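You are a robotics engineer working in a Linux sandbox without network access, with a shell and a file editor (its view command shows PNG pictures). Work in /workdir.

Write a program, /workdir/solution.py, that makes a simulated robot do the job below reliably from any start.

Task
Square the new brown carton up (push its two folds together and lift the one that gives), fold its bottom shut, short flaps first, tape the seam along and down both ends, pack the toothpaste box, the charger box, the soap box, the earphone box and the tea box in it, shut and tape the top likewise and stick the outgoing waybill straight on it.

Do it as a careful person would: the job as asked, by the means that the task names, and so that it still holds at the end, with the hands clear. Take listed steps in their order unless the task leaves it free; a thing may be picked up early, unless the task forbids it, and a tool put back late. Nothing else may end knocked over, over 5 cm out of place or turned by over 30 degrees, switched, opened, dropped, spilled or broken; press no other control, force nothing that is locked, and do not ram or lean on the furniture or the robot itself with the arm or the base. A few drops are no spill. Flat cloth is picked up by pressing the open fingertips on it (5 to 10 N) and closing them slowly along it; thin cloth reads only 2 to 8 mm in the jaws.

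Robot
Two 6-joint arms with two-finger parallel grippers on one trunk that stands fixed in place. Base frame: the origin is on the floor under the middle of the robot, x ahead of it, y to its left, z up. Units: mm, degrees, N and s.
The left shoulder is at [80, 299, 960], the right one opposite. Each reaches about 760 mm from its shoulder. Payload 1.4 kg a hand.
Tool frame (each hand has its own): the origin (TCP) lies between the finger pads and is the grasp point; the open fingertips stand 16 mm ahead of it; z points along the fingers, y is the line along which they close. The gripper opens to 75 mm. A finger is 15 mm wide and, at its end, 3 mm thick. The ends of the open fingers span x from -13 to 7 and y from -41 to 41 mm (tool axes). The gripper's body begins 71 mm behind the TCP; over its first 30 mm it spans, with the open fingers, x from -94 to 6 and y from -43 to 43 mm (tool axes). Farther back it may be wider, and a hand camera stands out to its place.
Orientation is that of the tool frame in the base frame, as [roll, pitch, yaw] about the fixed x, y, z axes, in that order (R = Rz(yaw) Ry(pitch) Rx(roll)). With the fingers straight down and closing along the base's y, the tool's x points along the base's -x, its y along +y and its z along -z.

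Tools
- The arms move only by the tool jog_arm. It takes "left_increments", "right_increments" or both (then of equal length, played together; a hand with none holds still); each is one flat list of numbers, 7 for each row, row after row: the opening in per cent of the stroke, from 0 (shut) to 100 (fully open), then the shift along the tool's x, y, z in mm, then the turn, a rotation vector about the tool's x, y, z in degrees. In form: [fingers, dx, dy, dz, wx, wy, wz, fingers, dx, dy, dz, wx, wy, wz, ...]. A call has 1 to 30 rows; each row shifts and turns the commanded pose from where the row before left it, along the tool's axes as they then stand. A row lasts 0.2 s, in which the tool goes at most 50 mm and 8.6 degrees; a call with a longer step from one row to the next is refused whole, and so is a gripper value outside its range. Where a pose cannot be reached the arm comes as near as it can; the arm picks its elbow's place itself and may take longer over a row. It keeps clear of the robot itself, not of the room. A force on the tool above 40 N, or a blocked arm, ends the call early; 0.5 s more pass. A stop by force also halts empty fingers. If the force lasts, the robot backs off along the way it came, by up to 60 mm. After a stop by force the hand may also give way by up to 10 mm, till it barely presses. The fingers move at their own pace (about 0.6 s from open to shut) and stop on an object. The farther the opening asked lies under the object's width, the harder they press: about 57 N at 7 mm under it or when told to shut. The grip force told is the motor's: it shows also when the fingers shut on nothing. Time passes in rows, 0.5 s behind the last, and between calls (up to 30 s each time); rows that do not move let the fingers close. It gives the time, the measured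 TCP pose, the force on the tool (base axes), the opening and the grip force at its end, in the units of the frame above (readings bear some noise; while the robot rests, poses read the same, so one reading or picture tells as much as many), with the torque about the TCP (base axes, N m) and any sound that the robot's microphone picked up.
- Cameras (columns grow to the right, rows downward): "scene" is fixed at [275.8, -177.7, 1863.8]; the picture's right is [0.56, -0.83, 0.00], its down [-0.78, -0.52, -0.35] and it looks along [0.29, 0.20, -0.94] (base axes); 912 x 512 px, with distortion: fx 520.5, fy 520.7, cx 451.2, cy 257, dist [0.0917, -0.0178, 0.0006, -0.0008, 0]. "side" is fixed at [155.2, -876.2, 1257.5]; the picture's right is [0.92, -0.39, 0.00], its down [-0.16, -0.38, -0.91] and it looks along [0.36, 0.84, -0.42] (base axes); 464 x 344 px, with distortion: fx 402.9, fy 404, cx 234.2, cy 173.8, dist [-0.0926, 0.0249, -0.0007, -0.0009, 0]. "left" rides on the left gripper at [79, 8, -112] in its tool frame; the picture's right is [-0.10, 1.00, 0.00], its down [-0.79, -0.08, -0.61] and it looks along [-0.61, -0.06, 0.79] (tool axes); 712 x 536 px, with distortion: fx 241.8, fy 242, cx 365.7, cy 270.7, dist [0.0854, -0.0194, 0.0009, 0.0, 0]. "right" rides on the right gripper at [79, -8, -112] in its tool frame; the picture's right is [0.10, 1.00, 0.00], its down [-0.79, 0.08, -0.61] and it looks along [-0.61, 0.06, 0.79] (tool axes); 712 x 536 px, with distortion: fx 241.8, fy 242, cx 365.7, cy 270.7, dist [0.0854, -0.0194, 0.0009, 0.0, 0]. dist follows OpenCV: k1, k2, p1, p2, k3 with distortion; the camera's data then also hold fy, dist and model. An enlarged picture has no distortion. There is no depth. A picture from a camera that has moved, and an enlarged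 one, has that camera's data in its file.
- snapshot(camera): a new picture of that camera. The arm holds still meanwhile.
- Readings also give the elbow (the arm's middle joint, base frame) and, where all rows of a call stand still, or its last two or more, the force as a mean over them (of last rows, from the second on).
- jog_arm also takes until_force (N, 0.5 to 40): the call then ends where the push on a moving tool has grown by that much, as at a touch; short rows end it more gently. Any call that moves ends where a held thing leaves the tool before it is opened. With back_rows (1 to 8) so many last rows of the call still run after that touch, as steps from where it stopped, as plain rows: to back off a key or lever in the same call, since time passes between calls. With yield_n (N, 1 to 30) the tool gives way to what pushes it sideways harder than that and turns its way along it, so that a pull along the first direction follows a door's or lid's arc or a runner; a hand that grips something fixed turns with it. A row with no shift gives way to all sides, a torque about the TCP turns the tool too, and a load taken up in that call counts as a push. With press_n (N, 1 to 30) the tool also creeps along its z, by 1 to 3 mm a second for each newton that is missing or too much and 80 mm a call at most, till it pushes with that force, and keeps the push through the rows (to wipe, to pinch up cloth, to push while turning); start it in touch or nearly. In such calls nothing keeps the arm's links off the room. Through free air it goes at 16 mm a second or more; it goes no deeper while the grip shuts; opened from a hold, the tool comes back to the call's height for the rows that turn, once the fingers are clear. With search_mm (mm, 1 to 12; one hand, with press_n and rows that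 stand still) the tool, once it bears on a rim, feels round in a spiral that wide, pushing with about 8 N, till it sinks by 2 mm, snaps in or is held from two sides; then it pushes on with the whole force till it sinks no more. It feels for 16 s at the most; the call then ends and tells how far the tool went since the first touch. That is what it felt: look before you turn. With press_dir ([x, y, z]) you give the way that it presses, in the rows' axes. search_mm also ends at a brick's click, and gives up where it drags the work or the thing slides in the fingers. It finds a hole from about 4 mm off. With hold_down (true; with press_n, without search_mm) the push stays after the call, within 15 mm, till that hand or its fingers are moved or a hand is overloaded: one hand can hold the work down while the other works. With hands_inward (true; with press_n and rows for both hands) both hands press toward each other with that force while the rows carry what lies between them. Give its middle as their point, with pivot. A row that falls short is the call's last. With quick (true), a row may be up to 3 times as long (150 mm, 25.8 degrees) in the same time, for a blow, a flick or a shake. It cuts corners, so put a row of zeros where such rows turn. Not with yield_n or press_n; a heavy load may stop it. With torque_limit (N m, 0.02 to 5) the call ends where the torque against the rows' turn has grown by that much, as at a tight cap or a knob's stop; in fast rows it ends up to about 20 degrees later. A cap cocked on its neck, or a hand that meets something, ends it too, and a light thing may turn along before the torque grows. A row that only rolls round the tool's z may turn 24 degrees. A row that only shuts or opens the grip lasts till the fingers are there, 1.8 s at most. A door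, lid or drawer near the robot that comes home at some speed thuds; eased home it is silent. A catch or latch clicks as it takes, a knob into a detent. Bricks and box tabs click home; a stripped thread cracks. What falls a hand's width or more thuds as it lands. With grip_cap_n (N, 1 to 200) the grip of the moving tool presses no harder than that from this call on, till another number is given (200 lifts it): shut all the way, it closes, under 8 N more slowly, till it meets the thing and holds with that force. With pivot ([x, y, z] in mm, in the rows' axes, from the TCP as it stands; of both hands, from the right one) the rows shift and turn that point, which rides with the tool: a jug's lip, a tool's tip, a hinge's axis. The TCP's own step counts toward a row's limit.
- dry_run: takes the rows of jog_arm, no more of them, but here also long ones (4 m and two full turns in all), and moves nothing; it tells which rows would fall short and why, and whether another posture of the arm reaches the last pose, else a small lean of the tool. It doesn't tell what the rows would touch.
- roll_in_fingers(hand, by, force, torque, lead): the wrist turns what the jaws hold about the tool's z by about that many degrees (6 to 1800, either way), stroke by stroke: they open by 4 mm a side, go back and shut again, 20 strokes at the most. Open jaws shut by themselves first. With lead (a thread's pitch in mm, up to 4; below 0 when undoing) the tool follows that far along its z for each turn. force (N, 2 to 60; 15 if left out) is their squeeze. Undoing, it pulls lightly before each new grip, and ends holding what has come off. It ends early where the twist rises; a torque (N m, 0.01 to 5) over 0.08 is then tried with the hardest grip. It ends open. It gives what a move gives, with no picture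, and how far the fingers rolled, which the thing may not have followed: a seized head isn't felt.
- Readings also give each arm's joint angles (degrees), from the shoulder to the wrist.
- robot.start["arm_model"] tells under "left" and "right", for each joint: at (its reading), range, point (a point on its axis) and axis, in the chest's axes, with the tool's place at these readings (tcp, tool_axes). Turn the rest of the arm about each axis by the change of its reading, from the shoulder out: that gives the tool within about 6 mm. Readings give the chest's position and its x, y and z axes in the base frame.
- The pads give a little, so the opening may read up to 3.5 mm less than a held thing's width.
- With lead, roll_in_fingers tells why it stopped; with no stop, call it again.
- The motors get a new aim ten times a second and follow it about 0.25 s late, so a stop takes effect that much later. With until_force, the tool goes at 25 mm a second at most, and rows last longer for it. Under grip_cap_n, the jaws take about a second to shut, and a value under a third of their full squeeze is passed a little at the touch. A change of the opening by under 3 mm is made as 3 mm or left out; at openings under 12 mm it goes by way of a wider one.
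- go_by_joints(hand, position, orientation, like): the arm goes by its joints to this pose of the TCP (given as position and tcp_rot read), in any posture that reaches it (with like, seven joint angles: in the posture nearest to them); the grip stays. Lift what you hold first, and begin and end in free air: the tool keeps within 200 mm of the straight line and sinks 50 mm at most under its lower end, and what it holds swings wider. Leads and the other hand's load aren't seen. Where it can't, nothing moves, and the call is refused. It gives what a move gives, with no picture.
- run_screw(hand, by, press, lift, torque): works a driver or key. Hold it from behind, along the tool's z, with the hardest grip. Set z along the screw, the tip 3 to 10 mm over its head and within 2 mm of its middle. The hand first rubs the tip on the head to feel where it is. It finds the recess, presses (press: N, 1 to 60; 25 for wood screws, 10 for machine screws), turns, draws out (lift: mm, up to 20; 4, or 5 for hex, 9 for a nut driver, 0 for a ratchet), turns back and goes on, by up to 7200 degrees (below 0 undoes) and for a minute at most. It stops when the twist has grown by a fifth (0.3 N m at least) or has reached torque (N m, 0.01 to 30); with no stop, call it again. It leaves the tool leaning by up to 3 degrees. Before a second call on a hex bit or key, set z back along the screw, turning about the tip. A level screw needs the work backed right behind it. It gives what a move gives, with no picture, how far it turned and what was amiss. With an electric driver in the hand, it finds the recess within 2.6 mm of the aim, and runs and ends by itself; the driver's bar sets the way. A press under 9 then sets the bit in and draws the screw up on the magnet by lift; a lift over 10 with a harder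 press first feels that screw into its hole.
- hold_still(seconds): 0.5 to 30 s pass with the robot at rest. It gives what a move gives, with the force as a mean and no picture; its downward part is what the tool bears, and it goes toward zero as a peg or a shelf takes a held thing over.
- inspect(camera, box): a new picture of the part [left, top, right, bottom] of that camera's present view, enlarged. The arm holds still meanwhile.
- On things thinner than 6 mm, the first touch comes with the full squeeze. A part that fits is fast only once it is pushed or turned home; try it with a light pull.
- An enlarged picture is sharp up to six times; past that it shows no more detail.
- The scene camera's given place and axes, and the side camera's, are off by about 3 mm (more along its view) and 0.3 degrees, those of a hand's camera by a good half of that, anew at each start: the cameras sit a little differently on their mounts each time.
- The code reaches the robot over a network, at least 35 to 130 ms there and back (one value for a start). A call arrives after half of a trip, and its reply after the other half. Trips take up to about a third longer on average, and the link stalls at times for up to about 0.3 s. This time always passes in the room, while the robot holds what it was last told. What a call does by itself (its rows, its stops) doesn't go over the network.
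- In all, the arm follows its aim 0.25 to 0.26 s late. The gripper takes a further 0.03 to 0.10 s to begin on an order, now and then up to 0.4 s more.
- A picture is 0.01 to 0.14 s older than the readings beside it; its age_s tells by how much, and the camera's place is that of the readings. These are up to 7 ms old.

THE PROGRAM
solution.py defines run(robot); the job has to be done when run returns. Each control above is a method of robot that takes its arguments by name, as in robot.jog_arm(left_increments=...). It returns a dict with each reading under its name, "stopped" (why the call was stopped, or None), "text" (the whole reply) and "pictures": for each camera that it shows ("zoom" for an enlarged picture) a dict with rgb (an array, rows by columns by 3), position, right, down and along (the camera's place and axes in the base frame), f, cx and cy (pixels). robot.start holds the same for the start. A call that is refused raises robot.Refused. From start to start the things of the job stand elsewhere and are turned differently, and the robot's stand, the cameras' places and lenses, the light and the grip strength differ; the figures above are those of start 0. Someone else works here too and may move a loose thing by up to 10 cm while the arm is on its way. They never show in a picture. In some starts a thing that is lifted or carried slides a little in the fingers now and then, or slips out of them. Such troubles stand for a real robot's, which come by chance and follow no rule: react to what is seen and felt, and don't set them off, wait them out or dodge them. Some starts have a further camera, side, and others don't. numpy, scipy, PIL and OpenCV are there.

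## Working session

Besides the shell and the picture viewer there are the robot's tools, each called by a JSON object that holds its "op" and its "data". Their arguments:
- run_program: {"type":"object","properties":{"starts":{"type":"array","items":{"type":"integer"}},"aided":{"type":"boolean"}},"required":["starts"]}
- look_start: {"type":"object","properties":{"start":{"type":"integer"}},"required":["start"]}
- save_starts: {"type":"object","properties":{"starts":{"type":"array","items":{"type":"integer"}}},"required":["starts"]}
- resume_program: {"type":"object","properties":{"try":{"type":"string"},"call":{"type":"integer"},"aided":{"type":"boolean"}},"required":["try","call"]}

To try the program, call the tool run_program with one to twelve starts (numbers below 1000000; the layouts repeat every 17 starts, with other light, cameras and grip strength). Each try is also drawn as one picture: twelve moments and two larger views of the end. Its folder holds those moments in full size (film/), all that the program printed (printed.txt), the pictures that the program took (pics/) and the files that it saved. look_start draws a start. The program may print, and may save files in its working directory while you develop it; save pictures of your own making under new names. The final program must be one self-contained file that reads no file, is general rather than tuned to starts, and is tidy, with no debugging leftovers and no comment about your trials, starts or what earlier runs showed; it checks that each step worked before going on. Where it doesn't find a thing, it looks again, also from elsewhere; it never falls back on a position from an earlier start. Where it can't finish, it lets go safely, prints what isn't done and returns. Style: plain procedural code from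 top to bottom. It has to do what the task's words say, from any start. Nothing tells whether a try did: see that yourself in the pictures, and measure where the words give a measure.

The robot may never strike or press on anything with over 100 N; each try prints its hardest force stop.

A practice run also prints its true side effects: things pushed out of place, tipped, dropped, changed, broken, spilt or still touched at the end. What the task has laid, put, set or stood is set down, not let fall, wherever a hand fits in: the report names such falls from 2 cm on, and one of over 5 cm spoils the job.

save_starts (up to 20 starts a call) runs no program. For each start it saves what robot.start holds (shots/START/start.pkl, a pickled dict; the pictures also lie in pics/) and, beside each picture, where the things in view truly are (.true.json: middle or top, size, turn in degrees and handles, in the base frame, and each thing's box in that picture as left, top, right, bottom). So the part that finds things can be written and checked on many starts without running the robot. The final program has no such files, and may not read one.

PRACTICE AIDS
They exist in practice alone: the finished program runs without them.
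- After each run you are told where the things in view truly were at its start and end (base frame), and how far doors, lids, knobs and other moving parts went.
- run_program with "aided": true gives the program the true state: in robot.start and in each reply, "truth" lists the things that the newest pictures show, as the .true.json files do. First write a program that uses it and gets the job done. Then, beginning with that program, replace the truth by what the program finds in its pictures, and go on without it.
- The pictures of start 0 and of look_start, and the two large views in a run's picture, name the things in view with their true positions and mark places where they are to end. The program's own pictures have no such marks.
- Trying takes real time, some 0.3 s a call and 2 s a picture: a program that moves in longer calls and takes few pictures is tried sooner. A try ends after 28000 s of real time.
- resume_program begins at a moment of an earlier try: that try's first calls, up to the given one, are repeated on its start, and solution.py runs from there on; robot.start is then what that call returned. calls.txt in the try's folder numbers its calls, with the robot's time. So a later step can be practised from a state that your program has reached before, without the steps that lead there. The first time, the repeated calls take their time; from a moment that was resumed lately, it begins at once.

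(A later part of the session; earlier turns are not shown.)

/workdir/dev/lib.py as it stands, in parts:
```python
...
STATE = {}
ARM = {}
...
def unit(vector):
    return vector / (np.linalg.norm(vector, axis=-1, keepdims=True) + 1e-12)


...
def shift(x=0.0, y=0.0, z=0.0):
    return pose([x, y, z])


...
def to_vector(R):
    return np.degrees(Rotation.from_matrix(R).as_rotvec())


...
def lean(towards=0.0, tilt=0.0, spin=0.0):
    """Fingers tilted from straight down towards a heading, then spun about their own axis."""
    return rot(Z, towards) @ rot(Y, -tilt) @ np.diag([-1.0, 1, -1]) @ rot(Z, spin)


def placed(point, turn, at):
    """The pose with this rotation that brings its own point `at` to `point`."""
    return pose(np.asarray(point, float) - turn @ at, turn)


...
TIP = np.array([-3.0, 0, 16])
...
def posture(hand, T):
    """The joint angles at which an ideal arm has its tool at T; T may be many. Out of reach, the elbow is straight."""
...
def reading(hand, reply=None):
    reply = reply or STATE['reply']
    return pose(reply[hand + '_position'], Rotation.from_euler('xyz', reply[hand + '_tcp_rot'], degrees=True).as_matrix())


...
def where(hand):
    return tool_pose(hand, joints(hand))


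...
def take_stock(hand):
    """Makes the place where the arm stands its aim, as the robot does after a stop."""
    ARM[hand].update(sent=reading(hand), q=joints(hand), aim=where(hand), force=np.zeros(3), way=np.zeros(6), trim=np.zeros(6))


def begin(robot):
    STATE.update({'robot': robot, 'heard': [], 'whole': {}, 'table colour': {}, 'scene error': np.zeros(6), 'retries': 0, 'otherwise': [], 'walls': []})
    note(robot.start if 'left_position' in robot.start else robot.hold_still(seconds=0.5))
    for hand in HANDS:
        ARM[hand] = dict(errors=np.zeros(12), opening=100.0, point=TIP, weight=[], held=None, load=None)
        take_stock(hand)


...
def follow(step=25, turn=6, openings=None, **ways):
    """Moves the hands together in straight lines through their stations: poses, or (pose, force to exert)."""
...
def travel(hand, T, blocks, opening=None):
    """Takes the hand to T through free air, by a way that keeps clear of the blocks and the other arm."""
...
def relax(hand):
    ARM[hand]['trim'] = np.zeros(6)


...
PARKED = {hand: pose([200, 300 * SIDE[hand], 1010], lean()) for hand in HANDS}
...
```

```bash
cd /workdir && grep -n -B3 -A1 CUT runs/113_start50/trace.txt | tail -12 | cut -c1-170 | sed 's/  */ /g'; cat > solution.py <<'E'
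import sys; sys.path.insert(0,'/workdir/dev')
from aid import *
def run(robot):
    begin(robot);lib.print=lambda *a:0
    h='right'
    travel('left',PARKED['left'],[],100)
    for spot,to,tilt,side,two in (((470,-20),30,10,0,0),((470,-20),30,50,0,0),((500,-20),30,65,0,0),((470,-20),100,40,0,0),((470,-20),30,50,0,1),((440,-40),30,20,-0.7,0)):
        T=placed([*spot,762],lean(to,tilt),TIP)
        try:
            travel(h,shift(z=60)@T,[],0);follow(6,right=T)
            for f in np.arange(4,36,1.0):
                F=f*unit(np.array([side,0,-1.]))
                old=ARM[h]['sent'],reading(h),STATE['reply'][h+'_contact_force']
                follow(25,right=(T,F),**({'left':ARM['left']['aim']} if two else {}))
        except RuntimeError as e:
            S,R,Fm=old
            print(to,tilt,side,two,'f',f,'give',round(np.linalg.norm(S[:3,3]-R[:3,3])),'ang',round(np.linalg.norm(to_vector(S[:3,:3].T@R[:3,:3]))),'dq',posture(h,S)-posture(h,R),'q',posture(h,R).round(),Fm,str(e)[:90])
        else: print(to,tilt,'never')
        take_stock(h) if 0 else 0
        relax(h);follow(10,right=shift(z=60)@where(h))
E
```

```text
--
349-727.2 settle<lay_tape<tape_seam r at [ 613 -183 876] off [ 0 0 -4] give 45 F [ 0 1 -6] gap 21.7
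350-728.0 settle<lay_tape<tape_seam r at [ 614 -184 882] off [0 0 2] give 44 F [-2 0 -6] gap 21.7
351-728.7 settle<lay_tape<tape_seam r at [ 614 -184 881] off [ 0 -1 1] give 43 F [-2 1 -5] gap 21.7
352:730.6 follow<roll<lay_tape r at [ 582 -174 866] off [0 0 0] give 0 F [ 0 -1 -2] gap 21.7 | l at [459 -67 949] off [0 0 0] give 0 F [-1 0 2] gap 53.2 CUT
353-731.3 follow<back_off<recover l at [459 -67 949] off [0 0 0] give 0 F [0 1 3] gap 53.2
--
357-736.2 follow<back_off<recover r at [ 583 -172 868] off [2 2 3] give 21 F [ 7 -1 -2] gap 21.7
358-737.5 follow<back_off<recover r at [ 567 -196 880] off [4 6 4] give 21 F [ 7 -1 -3] gap 21.7
359-738.7 follow<back_off<recover r at [ 566 -197 908] off [2 5 7] give 13 F [-10 3 -9] gap 21.7
360:742.4 travel<park<recover l at [ 245 297 1011] off [0 0 0] give 0 F [0 0 0] gap 72.1 CUT
361-755.1 travel<put<recover r at [ 535 -257 866] off [8 5 4] give 16 F [ 1 -1 -5] gap 21.7
```

{"op": "run_program", "data": {"starts": [0], "aided": true}}

```text
start 0: the program ran to its end; ended at 105 s after 95 calls; force stops 1, the hardest at 40 N; side effects: none; picture: runs/114_start0/film.png
truly, at the start (base frame, mm): new brown carton middle [505.0, 99.0, 752.0], turned -68.0 degrees; toothpaste box middle [484.0, 305.0, 767.0], turned -7.0 degrees; new brown carton inside top [463.0, 82.0, 828.0], turned -68.0 degrees; charger box middle [617.0, 342.0, 767.0], turned -9.0 degrees; soap box middle [493.0, 398.0, 765.0], turned 154.0 degrees; earphone box middle [725.0, 379.0, 764.0], turned 6.0 degrees; tea box middle [676.0, 196.0, 770.0], turned 105.0 degrees; outgoing waybill middle [545.0, -448.0, 825.0], turned -69.0 degrees; new brown carton front bottom flap middle [422.0, 66.0, 752.0], turned to 0.0 degrees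 (shut 90.0, open 0.0); new brown carton left bottom flap middle [413.0, 100.0, 758.0], turned to 0.0 degrees (shut 90.0, open 0.0); new brown carton back bottom flap middle [478.0, -74.0, 761.0], turned to 0.0 degrees (shut 90.0, open 0.0); new brown carton left wall middle [492.0, 131.0, 758.0], turned to 2.0 degrees (shut 90.0, open 0.0); new brown carton right bottom flap middle [495.0, -105.0, 754.0], turned to -0.0 degrees (shut 90.0, open 0.0); door lever middle [189.0, 572.0, 1021.0], turned to -0.0 degrees (shut 0.0, open 40.0); new brown carton left top flap middle [571.0, 163.0, 758.0], turned to 0.0 degrees (shut 90.0, open 0.0); new brown carton back wall middle [560.0, -41.0, 761.0], turned to 178.0 degrees (shut 90.0, open 0.0)
truly, at the end (base frame, mm): new brown carton middle [518.0, 110.0, 752.0], turned -68.0 degrees; toothpaste box middle [484.0, 305.0, 767.0], turned -7.0 degrees; new brown carton inside top [477.0, 93.0, 829.0], turned -68.0 degrees; charger box middle [617.0, 342.0, 767.0], turned -9.0 degrees; soap box middle [493.0, 398.0, 765.0], turned 154.0 degrees; earphone box middle [725.0, 379.0, 764.0], turned 6.0 degrees; tea box middle [676.0, 196.0, 770.0], turned 105.0 degrees; outgoing waybill middle [545.0, -448.0, 825.0], turned -69.0 degrees; new brown carton back bottom flap middle [493.0, -63.0, 761.0], turned to 0.5 degrees (shut 90.0, open 0.0); new brown carton right bottom flap middle [510.0, -94.0, 754.0], turned to -0.1 degrees (shut 90.0, open 0.0); new brown carton front bottom flap middle [436.0, 76.0, 752.0], turned to 0.1 degrees (shut 90.0, open 0.0); new brown carton back wall middle [575.0, -29.0, 761.0], turned to 178.0 degrees (shut 90.0, open 0.0); new brown carton left bottom flap middle [426.0, 110.0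, 758.0], turned to 0.0 degrees (shut 90.0, open 0.0); new brown carton left wall middle [505.0, 142.0, 758.0], turned to 2.0 degrees (shut 90.0, open 0.0); blue tape gun middle [557.0, -257.0, 779.0], turned 8.0 degrees; new brown carton back top flap middle [657.0, 4.0, 761.0], turned to 0.0 degrees (shut 90.0, open 0.0)
truly, parts that move: new brown carton front bottom flap turns from 90 (shut) to 0 (open) degrees: 0 at the start, 0 to 0.1 on the way, 0.1 at the end; new brown carton left bottom flap turns from 90 (shut) to 0 (open) degrees: 0 at the start, 0 to 0 on the way, 0 at the end; new brown carton back bottom flap turns from 90 (shut) to 0 (open) degrees: 0 at the start, 0 to 0.6 on the way, 0.5 at the end; new brown carton left wall turns from 90 (shut) to 0 (open) degrees: 2 at the start, 2 to 2 on the way, 2 at the end; new brown carton right bottom flap turns from 90 (shut) to 0 (open) degrees: -0 at the start, -0.1 to -0 on the way, -0.1 at the end; door lever turns from 0 (shut) to 40 (open) degrees: -0 at the start, -0 to -0 on the way, -0 at the end; new brown carton left top flap turns from 90 (shut) to 0 (open) degrees: 0 at the start, 0 to 0 on the way, 0 at the end; new brown carton back wall turns from 90 (shut) to 0 (open) degrees: 178 at the start, 178 to 178 on the way, 178 at the end
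30 10 0 0 f 31.0 give 120 ang 16 dq [-0.3  9.8  5.8  0.1  0.6 -0.4] q [34. 62. 59. 50. 91.  4.] [2.1, 2.3, 29.4] stopped in row 1 (right hand): the arm was blocked (hand on something outside); the comman
30 50 0 0 f 8.0 give 94 ang 17 dq [ 0.2  2.7  2.4 12.2 -0.  -0.2] q [ 36.  39. 121. -35.  95.   3.] [-2.6, -1.5, 12.8] stopped in row 1 (right hand): the arm was blocked (hand on something outside); the comman
30 65 0 0 f 8.0 give 94 ang 17 dq [ 0.2  2.7  2.4 12.2 -0.  -0.2] q [ 36.  39. 121. -35.  95.   3.] [-2.6, -1.5, 12.8] stopped in row 11 (right hand): the force on the tool passed its limit at 40 N (the readin
100 40 0 0 f 28.0 give 139 ang 23 dq [ 0.2  9.8  4.9  4.1 13.1 -0.4] q [ 24.  53.  80.  37.  51. -71.] [-1.3, -0.1, 30.9] stopped in row 1 (right hand): the arm was blocked (hand on something outside); the comman
30 50 0 1 f 8.0 give 92 ang 17 dq [-0.   3.   2.5 11.2 -1.9  0.9] q [ 36.  39. 120. -34.  96.   3.] [-0.4, 0.5, 14.0] stopped in row 1 (right hand): the arm was blocked (hand on something outside); the comman
30 20 -0.7 0 f 16.0 give 103 ang 20 dq [ 1.1  4.5  4.7 10.2 -3.7  1.2] q [35. 44. 94. 26. 90.  5.] [7.3, -0.2, 14.5] stopped in row 1 (right hand): the arm was blocked (hand on something outside); the comman
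```

```bash
cd /workdir && grep -n -B4 CUT runs/113_start42/trace.txt | sed -n 7,11p | cut -c1-190 | sed 's/  */ /g'; sed -n 374,376p runs/113_start42/log.txt | cut -c1-330; grep -h "out of reach" runs/113_start*/log.txt | cut -c1-260 | sort | uniq | head -12; for s in 42 45 46 47 48 49 57; do echo $s $(grep -h "^rolled" runs/113_start$s/log.txt | sed 's/.*Z \[//;s/\].*//' | awk '{printf "%d/%d ",$1,$3}') $(grep -A2 "^rolled" runs/113_start$s/log.txt | grep found | cut -c8-30); done
```

```text
634-1392.6 follow<roll<lay_tape r at [ 487 -110 868] off [ 0 -3 -5] give 20 F [5 0 3] gap 21.7 | l at [358 -2 851] off [-20 16 -12] give 112 F [-6 7 25] gap 52.4
635-1394.2 follow<roll<lay_tape r at [ 480 -103 867] off [ 9 -8 0] give 30 F [6 0 5] gap 21.7 | l at [358 -2 851] off [-20 16 -12] give 112 F [-5 7 26] gap 52.4
636-1395.8 follow<roll<lay_tape r at [457 -83 867] off [ 4 -2 0] give 34 F [3 1 4] gap 21.7 | l at [358 -2 851] off [-20 16 -12] give 112 F [-6 6 26] gap 52.4
637-1397.4 follow<roll<lay_tape r at [435 -69 867] off [-1 -1 0] give 37 F [5 0 6] gap 21.7 | l at [358 -2 851] off [-20 16 -12] give 112 F [-5 5 26] gap 52.4
638:1401.4 follow<hold_lid<lay_tape l at [378 -20 884] off [0 0 0] give 1 F [1 0 1] gap 52.7 CUT
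first part th 90.3 [418 -42 801] az 143 xz -0 Z [  0   0 100] fl [90 90 90 90] [-12   7 -12] [0 1 0] give 121 38
hold the lid 37 636
cut short: 43 ['left hand out of reach, approached as far as the arm can: row 11 (row 11: the arm would meet the other arm; short by 6.0 mm and 0.0 degrees)']
cut short: 11 ["right hand out of reach, approached as far as the arm can: row 1 (row 1: the arm can't take that pose from this posture; short by 0.0 mm and 4.0 degrees)"]
cut short: 12 ['left hand out of reach, approached as far as the arm can: row 17 (row 17: joint 4 at its end (1 is at the shoulder); short by 15.0 mm and 3.0 degrees)']
cut short: 2 ['left hand out of reach, approached as far as the arm can: row 12 (row 12: joint 4 at its end (1 is at the shoulder); short by 4.0 mm and 1.0 degrees)']
cut short: 2 ['left hand out of reach, approached as far as the arm can: row 15 (row 15: joint 4 at its end (1 is at the shoulder); short by 3.0 mm and 1.0 degrees)']
cut short: 24 ["right hand out of reach, approached as far as the arm can: row 21 (row 21: the arm would meet the robot's body; short by 5.0 mm and 1.0 degrees)"]
cut short: 38 ['left hand out of reach, approached as far as the arm can: row 11 (row 11: the arm would meet the other arm; short by 4.0 mm and 0.0 degrees)']
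cut short: 39 ['left hand out of reach, approached as far as the arm can: row 11 (row 11: the arm would meet the other arm; short by 5.0 mm and 0.0 degrees)']
cut short: 40 ['left hand out of reach, approached as far as the arm can: row 11 (row 11: the arm would meet the other arm; short by 6.0 mm and 0.0 degrees)']
cut short: 43 ['left hand out of reach, approached as far as the arm can: row 11 (row 11: the arm would meet the other arm; short by 6.0 mm and 0.0 degrees)']
cut short: 45 ['left hand out of reach, approached as far as the arm can: row 11 (row 11: joint 4 at its end (1 is at the shoulder); short by 13.0 mm and 2.0 degrees)']
cut short: 5 ['left hand out of reach, approached as far as the arm can: row 13 (row 13: joint 4 at its end (1 is at the shoulder); short by 3.0 mm and 1.0 degrees)']
42 19/98 45/89 95/30 100/-1 96/-27 92/-38 [420. -2.] 87.8 89.4
45 21/98 44/90 98/18 99/-11 93/-37 87/-48 [367. 1.] 83.4 87.8
46 19/98 46/89 95/31 100/3 97/-23 93/-36 [414. -1.] 88.0 91.5
47 20/98 46/89 76/64 98/19 100/-9 98/-21 [423. -6.] 85.8 88.9
48 22/98 48/88 90/44 97/-23 89/-45 81/-59 [371. -2.] 89.5 89.9
49 19/98 46/89 99/11 99/-17 90/-42 84/-54 [346. 0.] 89.2 89.1
57 20/98 44/90 72/69 91/41 99/14 100/-8 [423. -5.] 87.6 89.3
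```

```bash
cd /workdir && for s in 42 45 46 47 48 49 57; do echo $s $(grep -h "^in th" runs/113_start$s/log.txt | sed 's/.*fl \[[^]]*\] //;s/ \[[^]]*\] give//;s/  */ /g' | awk '{NF--; printf "%s; ",$0}'); done; grep -A14 "^STEP 12" runs/113_start42/log.txt | cut -c1-140 | sed 's/  */ /g';  sed -n 200,214p runs/113_start50/log.txt | cut -c1-150| sed 's/  */ /g'; grep -A10 "^STEP 11" runs/113_start45/log.txt | cut -c1-140 | sed 's/  */ /g'; grep -A10 "^STEP 15" runs/113_start48/log.txt | cut -c1-140 | sed 's/  */ /g'
```

```text
42 [1 0 6] 4; [-5 5 26] 37; [ 0 -1 4] 6; [-4 3 -3] 3; [ 2 -2 4] 6;
45 [ 1 -4 5] 6; [ 1 -1 28] 46; [ 1 -2 3] 9; [-2 1 1] 10; [ 1 -2 4] 14;
46 [-1 0 -1] 6;
47 [ 4 -3 7] 4; [-1 0 28] 40; [ 1 -4 4] 3; [0 0 3] 5; [ 1 -1 5] 7;
48 [ 3 -2 6] 6; [ 2 -9 31] 39; [-1 1 4] 11; [ 1 -1 3] 12; [ 15 -13 20] 19;
49 [ 3 -5 3] 4; [10 -7 9] 18; [ 4 -4 31] 46; [ 4 -2 23] 32; [2 0 0] 3;
57 [ 3 -2 3] 3;
STEP 12 pack the charger box
 near charger box 0.64 [-1. 2.] -1
 near charger box 0.6 [-1. 2.] 1
pack a box 0 (0, 351)
 near charger box 0.62 [-1. -3.] 0
 alike 0.98 198.0
 alike 0.93 156.0
 gap 51.5 [ 0.8 -0.3 -0.1]
above th 90.4 [413 -46 803] az 141 xz 0 Z [ 0 0 100] fl [1 0 1 1] [ 0 -1 0] [-5 0 -1] give 6 1
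in th 90.4 [413 -46 803] az 142 xz 0 Z [ 0 0 100] fl [-3 0 1 1] [-5 5 26] [-5 -1 -1] give 37 1
out th 90.4 [413 -46 803] az 141 xz 0 Z [ 0 0 100] fl [1 0 1 1] [ 0 2 -3] [-5 -1 -1] give 2 1
 found [409. -49.] 140.9 91.0 [ 0. 0. 0. 0. 90. 90. 90. 90.] 0.99
rest th 90.4 [413 -46 802] az 141 xz 0 Z [ 0 0 100] fl [1 0 1 1] [-5 -1 0] [-5 -1 -1] give 3 1
saved s13 at 861.9
STEP 13 pack the soap box
 near gun 0.56 [-7. -1.] -5
hold the gun 27 3
 near gun 0.54 [-2. -1.] 0
 alike 0.95 687.0
 alike 0.87 521.0
 gap 21.7 [3.7 4.1 1.7]
hold the seam 55 45
 outline 160 0.01
again, moved
 found [479. -88.] 146.4 88.9 [90. 90. 55. 54. 0. 0. 0. 0.] 0.91
hold the seam 61 45
 outline 160 0.94
held th 87.4 [476 -84 875] az 147 xz 0 Z [ 0 0 100] fl [90 90 90 90] [-9 6 -7] [ 78 15 -45] give 131 66
saved gun at 717.5
cut short: 23 stopped in row 4 (left hand): the arm was blocked (hand on something outside); the commanded pose is now the measured one
STEP 11 pack the toothpaste box
 near toothpaste box 0.59 [-3. -4.] 0
 near toothpaste box 0.6 [ 0. -0.] 0
pack a box 10 (0, 41)
 near toothpaste box 0.54 [ 1. -8.] 1
 alike 0.24 1216.0
again pick
 near toothpaste box 0.46 [ 5. 41.] 0
pack a box 10 (0, 41)
 near toothpaste box 0.46 [-4. 42.] -1
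again pick
STEP 15 pack the tea box
 near tea box 0.62 [3. 1.] 0
 near tea box 0.67 [ 0. -0.] 0
fetch a box 12 (0, 292)
 near tea box 0.58 [-1. -1.] 0
 alike 0.92 222.0
 alike 0.0 0.0
again pick
 near tea box 0.66 [ 2. -2.] 0
fetch a box 12 (0, 292)
 near tea box 0.56 [-2. 2.] 0
```

```bash
cd /workdir && ls && wc -l src/*.py
```

```text
a.txt
an1.py
an10.py
an11.py
an12.py
an13.py
an2.py
an3.py
an4.py
an5.py
an6.py
an7.py
an8.py
an9.py
b.txt
build.py
cn.py
dev
dg.py
e1.py
e2.py
e3.py
e4.py
e5.py
e6.py
ed.py
full.py
mont.py
pics
pk.py
pp.sh
res.py
runs
shots
solution.py
src
src_bak111
start0
t1.py
t10.py
t11.py
t12.py
t13.py
t14.py
t15.py
t16.py
t17.py
t18.py
t19.py
t2.py
t20.py
t21.py
t22.py
t23.py
t24.py
t25.py
t26.py
t3.py
t4.py
t5.py
t6.py
t7.py
t8.py
t9.py
view
   108 src/a_base.py
   389 src/b_arm.py
    81 src/c_carton.py
    90 src/c_room.py
   157 src/d_see.py
   325 src/e_find.py
   291 src/g_open.py
   222 src/h_flaps.py
   121 src/i_pick.py
   152 src/j_tape.py
   128 src/k_pack.py
   134 src/l_label.py
    85 src/m_run.py
  2283 total
```

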